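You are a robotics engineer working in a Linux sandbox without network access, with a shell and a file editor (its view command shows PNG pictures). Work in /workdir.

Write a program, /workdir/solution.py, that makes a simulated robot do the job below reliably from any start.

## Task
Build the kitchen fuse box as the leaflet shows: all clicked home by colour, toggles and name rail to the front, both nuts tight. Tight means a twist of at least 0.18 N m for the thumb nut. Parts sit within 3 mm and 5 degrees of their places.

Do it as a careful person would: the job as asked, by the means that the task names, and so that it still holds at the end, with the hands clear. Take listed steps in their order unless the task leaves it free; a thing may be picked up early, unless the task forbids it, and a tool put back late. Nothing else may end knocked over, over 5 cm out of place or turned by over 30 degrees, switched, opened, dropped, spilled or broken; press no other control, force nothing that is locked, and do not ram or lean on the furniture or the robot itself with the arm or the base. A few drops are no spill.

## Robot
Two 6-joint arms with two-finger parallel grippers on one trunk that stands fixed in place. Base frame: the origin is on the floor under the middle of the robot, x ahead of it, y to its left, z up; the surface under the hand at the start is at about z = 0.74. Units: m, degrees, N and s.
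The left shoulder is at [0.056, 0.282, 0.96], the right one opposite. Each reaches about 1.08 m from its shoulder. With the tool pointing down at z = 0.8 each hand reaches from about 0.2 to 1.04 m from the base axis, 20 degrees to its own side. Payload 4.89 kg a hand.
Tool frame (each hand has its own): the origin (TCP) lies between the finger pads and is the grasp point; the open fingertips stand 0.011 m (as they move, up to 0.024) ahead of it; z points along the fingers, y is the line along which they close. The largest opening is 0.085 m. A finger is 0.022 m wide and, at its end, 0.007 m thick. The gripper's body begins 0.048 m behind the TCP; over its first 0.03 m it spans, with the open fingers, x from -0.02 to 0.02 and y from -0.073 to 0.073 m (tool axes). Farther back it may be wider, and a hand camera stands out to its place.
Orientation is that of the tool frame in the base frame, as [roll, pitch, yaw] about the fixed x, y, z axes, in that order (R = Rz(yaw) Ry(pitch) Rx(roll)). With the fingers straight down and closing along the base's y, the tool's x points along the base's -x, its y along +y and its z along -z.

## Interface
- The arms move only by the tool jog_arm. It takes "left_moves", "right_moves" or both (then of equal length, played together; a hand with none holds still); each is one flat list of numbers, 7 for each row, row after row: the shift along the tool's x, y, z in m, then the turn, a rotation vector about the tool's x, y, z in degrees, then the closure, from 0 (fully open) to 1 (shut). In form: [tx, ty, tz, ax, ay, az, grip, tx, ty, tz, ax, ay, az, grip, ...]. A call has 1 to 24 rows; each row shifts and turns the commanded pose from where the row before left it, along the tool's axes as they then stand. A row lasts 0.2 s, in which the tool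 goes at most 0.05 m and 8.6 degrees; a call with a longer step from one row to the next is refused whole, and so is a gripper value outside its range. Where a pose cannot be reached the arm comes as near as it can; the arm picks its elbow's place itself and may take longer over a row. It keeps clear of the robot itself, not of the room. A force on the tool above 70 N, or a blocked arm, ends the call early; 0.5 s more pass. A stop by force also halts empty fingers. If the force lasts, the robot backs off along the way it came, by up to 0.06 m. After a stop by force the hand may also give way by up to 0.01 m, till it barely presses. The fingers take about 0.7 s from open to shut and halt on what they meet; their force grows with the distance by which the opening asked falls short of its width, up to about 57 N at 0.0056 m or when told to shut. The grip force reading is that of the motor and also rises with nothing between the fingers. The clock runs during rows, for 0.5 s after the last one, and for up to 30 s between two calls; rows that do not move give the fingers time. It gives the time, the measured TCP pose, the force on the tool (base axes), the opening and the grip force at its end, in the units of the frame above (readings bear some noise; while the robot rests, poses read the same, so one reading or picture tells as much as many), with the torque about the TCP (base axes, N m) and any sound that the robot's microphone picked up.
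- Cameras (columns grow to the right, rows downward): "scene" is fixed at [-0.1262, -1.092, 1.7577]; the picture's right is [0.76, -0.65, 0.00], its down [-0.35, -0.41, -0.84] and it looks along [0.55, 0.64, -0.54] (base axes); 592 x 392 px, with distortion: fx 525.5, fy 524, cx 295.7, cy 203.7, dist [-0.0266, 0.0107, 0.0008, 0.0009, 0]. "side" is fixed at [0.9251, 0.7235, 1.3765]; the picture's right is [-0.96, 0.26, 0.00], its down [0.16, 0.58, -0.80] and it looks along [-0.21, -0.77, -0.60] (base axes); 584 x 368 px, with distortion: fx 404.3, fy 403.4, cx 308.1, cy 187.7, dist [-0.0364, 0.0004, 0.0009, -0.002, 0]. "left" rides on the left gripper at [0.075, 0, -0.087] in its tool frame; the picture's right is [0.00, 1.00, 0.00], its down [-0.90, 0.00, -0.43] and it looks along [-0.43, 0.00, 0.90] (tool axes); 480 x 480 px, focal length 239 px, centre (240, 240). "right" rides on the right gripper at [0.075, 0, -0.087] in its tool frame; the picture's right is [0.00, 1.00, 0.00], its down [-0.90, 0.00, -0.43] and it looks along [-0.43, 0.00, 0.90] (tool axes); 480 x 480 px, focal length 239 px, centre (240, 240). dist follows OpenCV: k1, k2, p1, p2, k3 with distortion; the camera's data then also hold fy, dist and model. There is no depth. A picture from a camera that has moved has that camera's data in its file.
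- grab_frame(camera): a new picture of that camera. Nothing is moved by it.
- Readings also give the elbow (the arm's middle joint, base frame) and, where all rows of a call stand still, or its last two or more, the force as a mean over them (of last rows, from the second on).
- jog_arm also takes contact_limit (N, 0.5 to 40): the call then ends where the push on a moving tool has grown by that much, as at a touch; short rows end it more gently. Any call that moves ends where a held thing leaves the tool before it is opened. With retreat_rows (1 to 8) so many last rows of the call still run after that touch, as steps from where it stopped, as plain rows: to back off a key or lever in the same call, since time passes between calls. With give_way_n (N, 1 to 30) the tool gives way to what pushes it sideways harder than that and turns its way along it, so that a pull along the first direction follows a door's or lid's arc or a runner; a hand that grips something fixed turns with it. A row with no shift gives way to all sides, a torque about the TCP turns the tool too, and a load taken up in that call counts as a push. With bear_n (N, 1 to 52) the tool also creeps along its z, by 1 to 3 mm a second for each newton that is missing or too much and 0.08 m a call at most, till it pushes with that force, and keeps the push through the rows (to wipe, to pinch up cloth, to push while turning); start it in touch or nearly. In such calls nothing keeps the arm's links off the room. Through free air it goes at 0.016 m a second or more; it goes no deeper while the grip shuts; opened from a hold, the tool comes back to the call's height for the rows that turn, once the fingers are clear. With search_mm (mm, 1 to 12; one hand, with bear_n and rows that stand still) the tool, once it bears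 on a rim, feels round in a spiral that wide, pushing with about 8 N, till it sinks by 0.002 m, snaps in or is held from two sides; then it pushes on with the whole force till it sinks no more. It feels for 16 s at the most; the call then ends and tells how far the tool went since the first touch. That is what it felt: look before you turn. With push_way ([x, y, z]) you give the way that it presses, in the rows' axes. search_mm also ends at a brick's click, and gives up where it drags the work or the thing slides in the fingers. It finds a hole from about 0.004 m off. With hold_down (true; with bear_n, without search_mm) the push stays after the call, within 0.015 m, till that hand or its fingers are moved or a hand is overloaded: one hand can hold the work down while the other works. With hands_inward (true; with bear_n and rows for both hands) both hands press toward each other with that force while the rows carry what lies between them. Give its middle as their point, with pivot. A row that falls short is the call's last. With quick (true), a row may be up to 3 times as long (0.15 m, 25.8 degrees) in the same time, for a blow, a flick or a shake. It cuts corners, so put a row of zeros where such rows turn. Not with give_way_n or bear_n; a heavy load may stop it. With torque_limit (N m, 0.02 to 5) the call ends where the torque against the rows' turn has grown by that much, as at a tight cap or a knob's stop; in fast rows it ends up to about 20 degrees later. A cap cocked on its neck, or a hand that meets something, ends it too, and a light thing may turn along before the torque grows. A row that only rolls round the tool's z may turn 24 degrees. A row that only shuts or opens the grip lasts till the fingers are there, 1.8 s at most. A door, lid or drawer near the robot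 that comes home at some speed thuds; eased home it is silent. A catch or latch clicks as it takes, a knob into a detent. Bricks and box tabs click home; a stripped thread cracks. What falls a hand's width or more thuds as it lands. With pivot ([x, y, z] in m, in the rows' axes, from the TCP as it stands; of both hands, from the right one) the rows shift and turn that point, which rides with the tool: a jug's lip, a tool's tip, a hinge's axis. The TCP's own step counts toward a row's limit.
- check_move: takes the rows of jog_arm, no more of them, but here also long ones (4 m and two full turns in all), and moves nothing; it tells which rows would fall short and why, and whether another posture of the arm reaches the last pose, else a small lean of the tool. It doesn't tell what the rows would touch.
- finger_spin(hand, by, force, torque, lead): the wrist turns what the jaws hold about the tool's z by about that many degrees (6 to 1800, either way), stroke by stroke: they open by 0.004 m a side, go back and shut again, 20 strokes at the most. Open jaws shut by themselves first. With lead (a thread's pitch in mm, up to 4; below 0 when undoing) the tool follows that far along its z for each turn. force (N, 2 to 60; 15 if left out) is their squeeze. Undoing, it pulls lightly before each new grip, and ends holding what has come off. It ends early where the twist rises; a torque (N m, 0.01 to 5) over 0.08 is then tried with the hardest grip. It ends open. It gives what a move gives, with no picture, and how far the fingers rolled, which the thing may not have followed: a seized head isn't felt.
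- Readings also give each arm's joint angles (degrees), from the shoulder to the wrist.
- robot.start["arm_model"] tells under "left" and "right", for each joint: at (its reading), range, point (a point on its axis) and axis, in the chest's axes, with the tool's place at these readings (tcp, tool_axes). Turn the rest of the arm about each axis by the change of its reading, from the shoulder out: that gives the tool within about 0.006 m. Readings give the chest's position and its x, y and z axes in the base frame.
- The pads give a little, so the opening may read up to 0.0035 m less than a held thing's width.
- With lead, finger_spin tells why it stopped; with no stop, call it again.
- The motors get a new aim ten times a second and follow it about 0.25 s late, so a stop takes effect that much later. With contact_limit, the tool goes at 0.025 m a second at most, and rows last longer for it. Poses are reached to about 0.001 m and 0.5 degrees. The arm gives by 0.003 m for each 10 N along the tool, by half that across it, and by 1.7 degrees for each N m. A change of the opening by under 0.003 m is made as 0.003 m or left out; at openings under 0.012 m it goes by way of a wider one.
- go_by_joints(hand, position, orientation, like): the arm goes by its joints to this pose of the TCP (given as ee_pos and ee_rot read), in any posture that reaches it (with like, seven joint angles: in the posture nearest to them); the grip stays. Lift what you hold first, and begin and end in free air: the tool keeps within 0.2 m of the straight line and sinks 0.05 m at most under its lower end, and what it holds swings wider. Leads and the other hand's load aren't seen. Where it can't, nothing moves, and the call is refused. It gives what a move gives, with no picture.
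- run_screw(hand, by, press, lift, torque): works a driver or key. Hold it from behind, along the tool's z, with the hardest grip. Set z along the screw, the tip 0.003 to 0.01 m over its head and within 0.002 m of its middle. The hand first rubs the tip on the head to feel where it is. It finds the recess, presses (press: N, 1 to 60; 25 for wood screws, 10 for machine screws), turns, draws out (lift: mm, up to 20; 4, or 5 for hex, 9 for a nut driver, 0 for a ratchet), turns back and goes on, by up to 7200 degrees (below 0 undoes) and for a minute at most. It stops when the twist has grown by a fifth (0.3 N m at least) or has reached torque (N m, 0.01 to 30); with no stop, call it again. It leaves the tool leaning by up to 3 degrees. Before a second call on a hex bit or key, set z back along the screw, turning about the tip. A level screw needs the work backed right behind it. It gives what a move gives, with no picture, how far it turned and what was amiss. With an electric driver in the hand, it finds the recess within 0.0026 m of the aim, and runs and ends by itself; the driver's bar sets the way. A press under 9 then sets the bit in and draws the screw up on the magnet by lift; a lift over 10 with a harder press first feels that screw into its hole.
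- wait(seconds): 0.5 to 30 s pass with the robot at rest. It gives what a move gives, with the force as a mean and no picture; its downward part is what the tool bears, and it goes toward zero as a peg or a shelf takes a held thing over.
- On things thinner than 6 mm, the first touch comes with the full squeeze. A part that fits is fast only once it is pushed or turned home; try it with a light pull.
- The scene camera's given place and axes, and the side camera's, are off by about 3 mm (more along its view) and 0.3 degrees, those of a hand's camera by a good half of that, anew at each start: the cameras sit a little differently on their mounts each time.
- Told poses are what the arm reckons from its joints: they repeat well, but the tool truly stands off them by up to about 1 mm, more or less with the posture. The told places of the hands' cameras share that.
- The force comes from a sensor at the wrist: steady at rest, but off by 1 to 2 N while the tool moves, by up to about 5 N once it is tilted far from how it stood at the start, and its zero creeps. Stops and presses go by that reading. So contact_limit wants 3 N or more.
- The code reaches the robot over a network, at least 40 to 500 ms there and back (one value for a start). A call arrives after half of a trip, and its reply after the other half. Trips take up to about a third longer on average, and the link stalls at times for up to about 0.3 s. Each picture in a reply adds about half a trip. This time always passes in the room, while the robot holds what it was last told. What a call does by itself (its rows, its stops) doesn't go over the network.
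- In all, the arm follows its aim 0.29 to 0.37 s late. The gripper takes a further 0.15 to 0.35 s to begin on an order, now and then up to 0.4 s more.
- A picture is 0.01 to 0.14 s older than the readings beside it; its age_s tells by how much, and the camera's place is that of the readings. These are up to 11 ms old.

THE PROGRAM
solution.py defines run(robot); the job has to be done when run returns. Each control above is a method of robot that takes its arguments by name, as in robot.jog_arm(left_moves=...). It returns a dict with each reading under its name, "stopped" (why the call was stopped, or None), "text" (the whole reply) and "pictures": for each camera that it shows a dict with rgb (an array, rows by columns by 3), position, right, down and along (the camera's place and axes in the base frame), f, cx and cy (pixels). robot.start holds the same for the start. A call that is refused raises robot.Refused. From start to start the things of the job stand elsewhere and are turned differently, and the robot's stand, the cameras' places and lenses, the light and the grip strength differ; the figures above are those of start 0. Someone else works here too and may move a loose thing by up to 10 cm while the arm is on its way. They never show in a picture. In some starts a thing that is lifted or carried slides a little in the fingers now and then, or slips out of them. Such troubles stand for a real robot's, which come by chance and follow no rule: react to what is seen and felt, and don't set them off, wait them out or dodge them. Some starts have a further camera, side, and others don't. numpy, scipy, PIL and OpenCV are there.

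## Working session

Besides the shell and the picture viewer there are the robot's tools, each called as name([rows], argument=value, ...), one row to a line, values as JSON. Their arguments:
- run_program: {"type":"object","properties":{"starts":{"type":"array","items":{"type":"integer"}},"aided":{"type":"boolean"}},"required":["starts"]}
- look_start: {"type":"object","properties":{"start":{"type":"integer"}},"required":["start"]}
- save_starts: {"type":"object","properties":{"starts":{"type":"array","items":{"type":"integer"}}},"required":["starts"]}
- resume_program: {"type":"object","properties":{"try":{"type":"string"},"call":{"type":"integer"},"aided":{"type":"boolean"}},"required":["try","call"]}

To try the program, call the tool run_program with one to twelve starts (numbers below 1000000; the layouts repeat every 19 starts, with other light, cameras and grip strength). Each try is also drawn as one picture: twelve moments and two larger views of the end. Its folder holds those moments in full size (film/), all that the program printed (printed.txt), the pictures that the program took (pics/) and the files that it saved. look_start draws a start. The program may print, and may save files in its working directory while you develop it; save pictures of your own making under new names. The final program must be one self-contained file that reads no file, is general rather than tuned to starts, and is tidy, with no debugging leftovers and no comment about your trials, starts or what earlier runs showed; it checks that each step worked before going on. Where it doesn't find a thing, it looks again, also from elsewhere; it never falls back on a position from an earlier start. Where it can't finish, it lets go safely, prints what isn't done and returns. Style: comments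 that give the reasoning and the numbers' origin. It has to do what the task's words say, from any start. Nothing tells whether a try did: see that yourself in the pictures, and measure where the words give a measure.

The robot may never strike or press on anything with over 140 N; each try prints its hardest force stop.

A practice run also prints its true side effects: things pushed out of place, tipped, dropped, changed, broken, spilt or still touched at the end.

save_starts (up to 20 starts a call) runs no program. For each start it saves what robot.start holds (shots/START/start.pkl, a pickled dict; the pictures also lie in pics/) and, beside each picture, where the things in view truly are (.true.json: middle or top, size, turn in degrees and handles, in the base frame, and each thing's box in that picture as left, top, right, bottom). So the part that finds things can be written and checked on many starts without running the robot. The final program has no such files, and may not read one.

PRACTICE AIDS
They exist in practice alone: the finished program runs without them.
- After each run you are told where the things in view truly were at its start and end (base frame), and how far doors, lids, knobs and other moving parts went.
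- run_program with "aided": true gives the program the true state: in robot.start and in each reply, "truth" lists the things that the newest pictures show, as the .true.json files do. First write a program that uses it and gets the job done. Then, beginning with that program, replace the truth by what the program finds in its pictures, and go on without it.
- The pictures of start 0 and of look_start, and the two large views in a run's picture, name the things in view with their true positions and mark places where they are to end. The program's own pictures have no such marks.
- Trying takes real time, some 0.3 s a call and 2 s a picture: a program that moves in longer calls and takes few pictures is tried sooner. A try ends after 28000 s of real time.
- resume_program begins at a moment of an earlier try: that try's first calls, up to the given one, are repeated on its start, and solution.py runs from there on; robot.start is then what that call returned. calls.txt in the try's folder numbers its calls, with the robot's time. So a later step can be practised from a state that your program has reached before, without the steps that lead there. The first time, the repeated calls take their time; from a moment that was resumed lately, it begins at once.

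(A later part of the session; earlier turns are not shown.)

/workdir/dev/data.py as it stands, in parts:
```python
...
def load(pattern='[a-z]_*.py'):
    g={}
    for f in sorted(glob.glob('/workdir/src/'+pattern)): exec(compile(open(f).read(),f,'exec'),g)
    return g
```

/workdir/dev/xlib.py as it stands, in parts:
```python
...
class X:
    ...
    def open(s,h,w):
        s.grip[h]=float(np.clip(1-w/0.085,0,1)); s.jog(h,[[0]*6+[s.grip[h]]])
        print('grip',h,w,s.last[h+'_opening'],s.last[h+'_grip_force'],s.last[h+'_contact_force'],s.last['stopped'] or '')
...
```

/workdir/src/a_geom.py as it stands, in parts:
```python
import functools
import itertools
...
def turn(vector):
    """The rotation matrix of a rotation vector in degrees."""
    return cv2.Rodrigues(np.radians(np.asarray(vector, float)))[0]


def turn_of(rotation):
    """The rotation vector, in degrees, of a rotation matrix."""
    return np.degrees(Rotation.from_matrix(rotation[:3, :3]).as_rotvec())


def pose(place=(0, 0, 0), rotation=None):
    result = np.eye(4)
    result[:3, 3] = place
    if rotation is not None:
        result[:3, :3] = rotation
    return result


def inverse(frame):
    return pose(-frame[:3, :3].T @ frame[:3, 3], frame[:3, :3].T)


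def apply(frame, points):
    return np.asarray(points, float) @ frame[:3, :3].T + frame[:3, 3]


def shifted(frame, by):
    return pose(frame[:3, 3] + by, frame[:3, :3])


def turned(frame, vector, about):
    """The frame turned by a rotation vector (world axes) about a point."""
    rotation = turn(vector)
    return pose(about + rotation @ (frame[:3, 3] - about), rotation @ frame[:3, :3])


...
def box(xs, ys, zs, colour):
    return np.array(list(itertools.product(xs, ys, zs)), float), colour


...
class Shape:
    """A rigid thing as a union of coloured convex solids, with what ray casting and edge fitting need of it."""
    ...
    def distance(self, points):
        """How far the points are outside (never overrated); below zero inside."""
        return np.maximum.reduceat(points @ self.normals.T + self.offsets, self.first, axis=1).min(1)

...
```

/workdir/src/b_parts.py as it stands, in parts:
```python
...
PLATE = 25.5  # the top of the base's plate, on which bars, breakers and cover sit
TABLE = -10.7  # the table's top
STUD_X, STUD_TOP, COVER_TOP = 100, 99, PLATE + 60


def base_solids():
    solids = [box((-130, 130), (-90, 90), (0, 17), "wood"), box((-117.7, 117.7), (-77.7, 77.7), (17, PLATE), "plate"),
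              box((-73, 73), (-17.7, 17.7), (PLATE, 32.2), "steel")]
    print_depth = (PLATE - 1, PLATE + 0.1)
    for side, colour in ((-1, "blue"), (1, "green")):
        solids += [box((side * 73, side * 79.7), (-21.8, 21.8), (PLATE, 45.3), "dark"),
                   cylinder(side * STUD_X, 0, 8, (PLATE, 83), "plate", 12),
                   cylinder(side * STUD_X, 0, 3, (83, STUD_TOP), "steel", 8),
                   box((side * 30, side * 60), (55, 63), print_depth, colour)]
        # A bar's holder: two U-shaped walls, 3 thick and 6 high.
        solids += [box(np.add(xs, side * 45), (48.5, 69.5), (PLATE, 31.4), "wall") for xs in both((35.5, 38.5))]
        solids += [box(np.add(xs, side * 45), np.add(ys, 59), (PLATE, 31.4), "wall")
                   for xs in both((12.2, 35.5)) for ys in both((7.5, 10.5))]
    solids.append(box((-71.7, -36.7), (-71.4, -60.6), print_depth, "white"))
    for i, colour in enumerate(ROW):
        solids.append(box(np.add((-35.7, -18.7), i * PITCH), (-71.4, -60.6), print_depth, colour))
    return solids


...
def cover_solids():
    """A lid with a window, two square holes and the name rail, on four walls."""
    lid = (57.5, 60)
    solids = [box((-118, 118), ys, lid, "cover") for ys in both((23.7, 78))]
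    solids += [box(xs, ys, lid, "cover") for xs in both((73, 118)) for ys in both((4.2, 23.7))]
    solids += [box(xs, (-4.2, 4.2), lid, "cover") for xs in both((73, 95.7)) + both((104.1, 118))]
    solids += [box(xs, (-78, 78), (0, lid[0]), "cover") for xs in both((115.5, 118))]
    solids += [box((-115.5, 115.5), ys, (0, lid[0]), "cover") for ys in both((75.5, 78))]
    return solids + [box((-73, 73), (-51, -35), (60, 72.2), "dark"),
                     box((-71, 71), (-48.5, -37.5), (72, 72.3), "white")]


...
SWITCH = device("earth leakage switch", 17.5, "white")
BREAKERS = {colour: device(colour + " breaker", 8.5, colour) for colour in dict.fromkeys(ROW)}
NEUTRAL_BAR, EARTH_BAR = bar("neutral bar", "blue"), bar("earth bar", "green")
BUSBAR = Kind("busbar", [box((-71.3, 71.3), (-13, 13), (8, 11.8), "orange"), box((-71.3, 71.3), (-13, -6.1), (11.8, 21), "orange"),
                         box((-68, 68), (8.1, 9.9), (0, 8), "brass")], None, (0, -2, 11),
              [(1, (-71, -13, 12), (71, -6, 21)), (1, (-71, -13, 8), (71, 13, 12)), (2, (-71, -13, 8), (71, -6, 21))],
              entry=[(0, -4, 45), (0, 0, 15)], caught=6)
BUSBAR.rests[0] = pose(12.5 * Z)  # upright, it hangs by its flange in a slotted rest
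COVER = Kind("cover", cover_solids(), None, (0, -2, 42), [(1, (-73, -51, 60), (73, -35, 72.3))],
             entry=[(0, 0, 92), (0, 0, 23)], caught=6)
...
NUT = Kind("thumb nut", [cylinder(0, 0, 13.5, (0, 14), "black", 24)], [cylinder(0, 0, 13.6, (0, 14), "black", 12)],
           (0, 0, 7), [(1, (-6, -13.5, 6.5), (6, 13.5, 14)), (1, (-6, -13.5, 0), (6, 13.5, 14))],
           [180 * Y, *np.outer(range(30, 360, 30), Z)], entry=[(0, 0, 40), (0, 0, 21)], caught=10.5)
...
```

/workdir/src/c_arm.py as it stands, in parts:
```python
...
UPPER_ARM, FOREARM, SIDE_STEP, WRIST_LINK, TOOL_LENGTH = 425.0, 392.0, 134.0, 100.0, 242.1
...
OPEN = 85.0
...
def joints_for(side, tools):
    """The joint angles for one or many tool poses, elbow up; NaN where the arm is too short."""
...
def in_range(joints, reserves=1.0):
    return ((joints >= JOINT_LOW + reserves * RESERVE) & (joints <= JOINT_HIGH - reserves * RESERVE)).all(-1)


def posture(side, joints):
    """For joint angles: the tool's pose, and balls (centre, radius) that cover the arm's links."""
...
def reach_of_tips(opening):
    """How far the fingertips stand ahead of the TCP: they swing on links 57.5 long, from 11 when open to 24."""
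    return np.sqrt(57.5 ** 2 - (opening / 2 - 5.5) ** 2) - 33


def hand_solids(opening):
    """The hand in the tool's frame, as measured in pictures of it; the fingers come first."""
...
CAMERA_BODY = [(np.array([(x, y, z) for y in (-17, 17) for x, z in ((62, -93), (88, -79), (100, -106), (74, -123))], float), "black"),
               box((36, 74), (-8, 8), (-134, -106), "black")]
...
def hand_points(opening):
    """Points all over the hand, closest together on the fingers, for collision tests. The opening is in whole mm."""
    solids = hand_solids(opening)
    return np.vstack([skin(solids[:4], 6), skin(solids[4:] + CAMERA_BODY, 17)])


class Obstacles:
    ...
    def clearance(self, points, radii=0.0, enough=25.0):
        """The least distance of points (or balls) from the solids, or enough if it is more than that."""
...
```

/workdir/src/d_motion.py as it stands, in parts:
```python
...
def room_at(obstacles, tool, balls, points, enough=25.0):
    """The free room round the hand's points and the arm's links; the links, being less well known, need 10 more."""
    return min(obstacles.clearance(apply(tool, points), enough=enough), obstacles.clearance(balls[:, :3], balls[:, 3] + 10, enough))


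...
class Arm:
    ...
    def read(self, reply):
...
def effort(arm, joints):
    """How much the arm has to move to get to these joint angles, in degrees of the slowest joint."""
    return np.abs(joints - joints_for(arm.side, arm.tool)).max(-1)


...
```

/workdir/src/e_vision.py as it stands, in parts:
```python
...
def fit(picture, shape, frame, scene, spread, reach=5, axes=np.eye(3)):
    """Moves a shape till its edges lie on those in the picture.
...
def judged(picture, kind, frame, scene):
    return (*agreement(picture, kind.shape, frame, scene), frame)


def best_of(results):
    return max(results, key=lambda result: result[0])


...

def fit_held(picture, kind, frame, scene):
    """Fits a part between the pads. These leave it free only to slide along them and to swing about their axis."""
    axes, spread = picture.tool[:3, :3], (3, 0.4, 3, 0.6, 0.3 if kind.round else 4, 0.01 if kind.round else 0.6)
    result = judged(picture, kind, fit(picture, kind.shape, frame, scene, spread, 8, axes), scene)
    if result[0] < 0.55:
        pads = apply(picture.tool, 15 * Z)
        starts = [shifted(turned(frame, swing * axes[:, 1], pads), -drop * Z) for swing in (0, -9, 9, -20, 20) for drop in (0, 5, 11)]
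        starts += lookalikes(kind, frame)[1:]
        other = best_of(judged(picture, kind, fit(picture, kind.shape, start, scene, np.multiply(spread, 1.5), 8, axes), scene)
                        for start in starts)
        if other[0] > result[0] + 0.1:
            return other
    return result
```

```bash
cd /workdir; python - <<'E'
s=open('src/b_parts.py').read()
s=s.replace('lid = (57.5, 60)','lid = (58, 61)').replace('box((-73, 73), (-51, -35), (60, 72.2), "dark")','box((-73, 73), (-51.8, -36), (61, 72.8), "dark")').replace('box((-71, 71), (-48.5, -37.5), (72, 72.3), "white")','box((-71, 71), (-49.5, -38.3), (72, 72.9), "white")').replace('[(1, (-73, -51, 60), (73, -35, 72.3))]','[(1, (-73, -52, 61), (73, -36, 73))]')
s=s.replace('PLATE + 60\n','PLATE + 61\n').replace('100, 99, PLATE','100, 98.5, PLATE')
s=s.replace('box((-117.7, 117.7), (-77.7, 77.7)','box((-117.6, 117.6), (-77.6, 77.6)').replace('(-17.7, 17.7)','(-17.5, 17.5)')
open('src/b_parts.py','w').write(s)
s=open('src/e_vision.py').read()
old=s[s.index('def fit_held'):]
new='''def fit_held(picture, kind, frame, scene):
    """Fits a part between the pads, where it can only slide down and swing. It is taken to have stayed put unless
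    the picture clearly says otherwise, as one picture tells little about a move along the line of sight.
    """
    axes, stiff = picture.tool[:3, :3], np.array((1, 1, 1, 1, 0.1, 0.01) if kind.round else 1)
    result = judged(picture, kind, fit(picture, kind.shape, frame, scene, stiff * (0.6, 0.3, 1, 0.6, 1.5, 0.4), 4, axes), scene)
    pads = apply(picture.tool, 15 * Z)
    starts = [shifted(turned(frame, swing * axes[:, 1], pads), -drop * Z) for swing in (0, -8, 8, -18, 18) for drop in (0, 5, 11)]
    other = best_of(judged(picture, kind, fit(picture, kind.shape, start, scene, stiff * (1.2, 0.3, 3, 0.8, 4, 0.4), 8, axes), scene)
                    for start in starts)
    log('   held %.2f other %.2f moved' % (result[0], other[0]), axes.T @ (result[2] - frame)[:3, 3], axes.T @ (other[2] - frame)[:3, 3], axes.T @ turn_of(other[2] @ inverse(frame)))  #D
    return other if other[0] > 1.15 * result[0] + 0.03 else result
'''
s=s.replace(old,new)
open('src/e_vision.py','w').write(s)
E
cat > src/f_plan.py <<'E'


# ---------------------------------------------------------------------------------------------------- planning
# A part is moved by a grasp that suits both where it lies and where it is to go. Costs are in rough points: a
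# grasp from straight above on a broad face costs about 10, a lean of 45 degrees 18 more, a change of hands 30.

STANDOFF = 60  # the hand comes in along its fingers from this far; from there the part is in the picture's middle


class Grasps:
    """The ways to pinch a kind of part: tool poses in the part's frame, with width, cost and number of the zone."""

    def __init__(self, kind):
        tools, facts = [], []
        for zone, (axis, low, high) in enumerate(kind.zones):
            size, middle, y = np.subtract(high, low), np.add(low, high) / 2, np.eye(3)[axis]
            width, counts = size[axis], np.where(y, 1, np.ceil(size / 1.5))
            cells = np.array(list(itertools.product(*[((np.arange(n) + 0.5) / n - 0.5) * s for n, s in zip(counts, size)])))
            for angle in range(0, 360, 10):
                z = turn(angle * y) @ np.roll(y, 1)
                x, reach = np.cross(y, z), np.abs(z) @ size / 2
                sides, tips = (a.reshape(-1, 1) for a in np.meshgrid((0, -4, 4, -8, 8, -14, 14, -21, 21), np.arange(4.5, min(2 * reach, 33) + 0.1, 1.5) - reach))
                covered = (np.abs(cells @ x - sides) < 11) & (cells @ z < tips) & (cells @ z > tips - 37.5)
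                area = covered.mean(1) * size.prod() / width
                # Weight and push turn a part in the fingers the more, the farther from the pads' patch they act.
                lever = middle + covered @ cells / np.maximum(covered.sum(1, keepdims=True), 1) - kind.centre
                cost = 2500 / np.maximum(area, 1) + 0.7 * np.abs(lever @ x) + 0.15 * np.abs(lever @ z) + 0.2 * np.abs(sides[:, 0])
                ends = middle + sides * x + tips * z
                corners = np.array([a * x + b * y for a in (-11, 0, 11) for b in (-width / 2 - 3, width / 2 + 3)])
                free = kind.bulk.distance((ends[:, None] + corners).reshape(-1, 3)).reshape(len(ends), -1).min(1) > 1.4
                for i in np.flatnonzero(free & (area >= 60)):
                    tools += [pose(ends[i] - reach_of_tips(width) * z, np.stack([s * x, s * y, z], 1)) for s in (1, -1)]
                    facts += [(width, cost[i], zone)] * 2
        self.tools, (self.widths, self.costs, self.zones) = np.array(tools), np.array(facts).T
        if kind.round:
            copies = [pose(rotation=turn(yaw * Z)) for yaw in range(0, 180, 30)]
            self.tools = np.concatenate([copy @ self.tools for copy in copies])
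            self.widths, self.costs, self.zones = (np.tile(a, len(copies)) for a in (self.widths, self.costs, self.zones))

    def lowest(self, frame):
        """For each grasp, the height of the hand's lowest point when the part has that pose."""
        heights, upward = np.empty(len(self.tools)), frame[2] @ self.tools
        for width in np.unique(self.widths):
            points = hand_points(round(width))
            points = points[ConvexHull(points).vertices]
            same = self.widths == width
            heights[same] = (upward[same, :3] @ points.T).min(1) + upward[same, 3]
        return heights


grasps_of = functools.lru_cache(maxsize=None)(Grasps)


def lean_of(tools):
    return np.degrees(np.arccos(np.clip(-tools[..., 2, 2], -1, 1)))


def backed(tool, by):
    return shifted(tool, -by * tool[:3, 2])


def hand_room(side, kind, frame, grasp, width, obstacles, offsets, margins):
    """The least room round the hand as it takes or leaves a part, and the opening to do that with.

    Shut, the hand moves by the offsets. Open by one of the margins, it moves back along its fingers.
    """
    tool, room = frame @ grasp, 6.0
    for shut in [tool] + [shifted(tool, offset) for offset in offsets]:
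        joints = joints_for(side, shut)
        room = min(room, room_at(obstacles, *posture(side, joints), hand_points(round(width)), 6)) if in_range(joints, 0.8) else 0
        if room < 1.3:
            return 0, None
    if not in_range(joints_for(side, backed(tool, STANDOFF)), 0.8):
        return 0, None
    best = (0, None)
    for margin in margins:
        opening = min(OPEN, round(width + margin))
        points = hand_points(opening)
        # The part's own edges are tested against the hand too: a corner could hide between the hand's points.
        own = min(kind.bulk.distance(apply(grasp, points)).min(), hand_shape(opening).distance(apply(inverse(grasp), kind.bulk.edge_points)).min())
        open_room = min(room, 2 * own, *(obstacles.clearance(apply(backed(tool, by), points), enough=6) for by in range(0, STANDOFF + 1, 12)))
        if open_room > best[0] + 0.5:
            best = (open_room, opening)
        if open_room >= room:
            break
    return best if best[0] >= 1.3 else (0, None)


@functools.lru_cache(maxsize=None)
def hand_shape(opening):
    return Shape(hand_solids(opening) + CAMERA_BODY, spacing=50)


@dataclasses.dataclass
class Move:
    arm: Arm
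    grasp: np.ndarray  # the tool's pose in the part's frame
    width: float
    target: np.ndarray  # the part's pose at the end
    opening: float  # of the fingers before they take the part
    release: float  # and after they have let go
    seats: bool  # whether the target is the part's place in the box


def best_move(arms, busy, part, targets, obstacles, seats, unrest):
    """The cheapest move of a part to one of the targets, each a pose and its cost; None if there is none.

    unrest: how much chance is mixed into the costs, so that a failed try is not simply repeated.
    """
    kind, grasps = part.kind, grasps_of(part.kind)

    def costs_at(frame):
        leans = lean_of(frame @ grasps.tools)
        free = grasps.lowest(frame) > apply(frame, kind.bulk.corners)[:, 2].min() + 1.3
        return np.where(free & (leans < 82), 0.3 * leans + 0.02 * np.maximum(leans - 30, 0) ** 2, np.inf)

    def postures(side, frame, chosen):
        tools = frame @ grasps.tools[chosen]
        joints = joints_for(side, tools)
        clear_of_trunk = (tools[:, 0, 3] - TOOL_LENGTH * tools[:, 0, 2] > 300)
        return joints, in_range(joints) & clear_of_trunk

    costs = grasps.costs + costs_at(part.frame) + unrest * np.random.default_rng(round(unrest)).random(len(grasps.costs))
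    if seats:
        # The push that clicks a part home should come along the fingers; a nut needs the tool on its axis.
        leans = lean_of(grasps.tools)
        fitting = (leans < 1) & (np.abs(grasps.tools[:, :2, 3]).max(1) < 0.1) if kind.round else leans < 31
        costs = np.where(fitting & (grasps.zones == 0), costs + 2 * leans, np.inf)
    options, by_tilt = [], {}
    for a, arm in enumerate(arms):
        usable = np.flatnonzero(costs < np.inf)
        first, reached = postures(arm.side, part.frame, usable)
        usable, first = usable[reached], first[reached]
        for t, (target, extra) in enumerate(targets):
            tilt = tuple(target[2].round(3))
            if tilt not in by_tilt:
                by_tilt[tilt] = costs_at(target)
            both_ends = by_tilt[tilt][usable] < np.inf
            chosen, start = usable[both_ends], first[both_ends]
            last, reached = postures(arm.side, target, chosen)
            total = (costs[chosen] + by_tilt[tilt][chosen] + extra + (0 if arm is busy else 30)
                     + 0.03 * effort(arm, start) + 0.04 * np.abs(last - start).max(1))
            options.append(np.c_[total, np.full(len(chosen), a), np.full(len(chosen), t), chosen][reached])
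    options = np.vstack(options)
    best, best_cost, taking, tests = None, np.inf, {}, 0
    for cost, a, t, i in options[np.argsort(options[:, 0])]:
        if cost >= best_cost or tests > (2500 if best is None else 150):
            break
        arm, target, grasp, width = arms[int(a)], targets[int(t)][0], grasps.tools[int(i)], grasps.widths[int(i)]
        if (a, i) not in taking:
            taking[a, i] = hand_room(arm.side, kind, part.frame, grasp, width, obstacles, (15 * Z, 35 * Z), (16, 9))
            tests += 1
        if taking[a, i][0]:
            entry = kind.entry @ target[:3, :3].T if seats else (30 * Z,)
            leaving = hand_room(arm.side, kind, target, grasp, width, obstacles, entry, (10, 5))
            tests += 1
            cost += 30 / taking[a, i][0] + 30 / max(leaving[0], 1e-9) - 10
            if leaving[0] and cost < best_cost:
                best, best_cost = Move(arm, grasp, width, target, taking[a, i][1], leaving[1], seats), cost
                best.facts = 'cost %.0f tests %d/%d room %.1f %.1f zone %d' % (cost, tests, len(options), taking[a, i][0], leaving[0], grasps.zones[int(i)])  #D
    return best
E
sed -i 's/^import functools/import dataclasses\nimport functools/' src/a_geom.py
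cat > dev/log0.py <<'E'
E
python - <<'E'
s=open('/workdir/dev/data.py').read()
s=s.replace("    g={}\n","    g={'log':lambda *a:None,'__name__':'builtins'}\n")
open('/workdir/dev/data.py','w').write(s)
E
cd dev; python - <<'E'
from data import *
import time
globals().update(load('[a-f]_*.py'))
for k in (SWITCH,BREAKERS['red'],NEUTRAL_BAR,BUSBAR,COVER,NUT):
    t=time.time(); g=grasps_of(k); print(k.name,len(g.tools),np.bincount(g.zones.astype(int)),round(time.time()-t,2),g.costs.min())
E
```

```text
earth leakage switch 35698 [ 5862  9536 10528  4886  4886] 0.46 5.240231117419623
red breaker 30398 [ 3994  9536 10528  3170  3170] 0.4 5.240231117419623
neutral bar 17452 [7728 3836 5888] 0.23 6.441931216931216Traceback (most recent call last):
  File "<stdin>", line 5, in <module>
  File "/workdir/src/f_plan.py", line 30, in __init__
    free = kind.bulk.distance((ends[:, None] + corners).reshape(-1, 3)).reshape(len(ends), -1).min(1) > 1.4
           ~~~~~~~~~~~~~~~~~~~~~~~~~~~~~~~~~~~~~~~~~~~~~~~~~~~~~~~~~~~~~~~~~~~~^^^^^^^^^^^^^^^
ValueError: cannot reshape array of size 0 into shape (0,newaxis)
```

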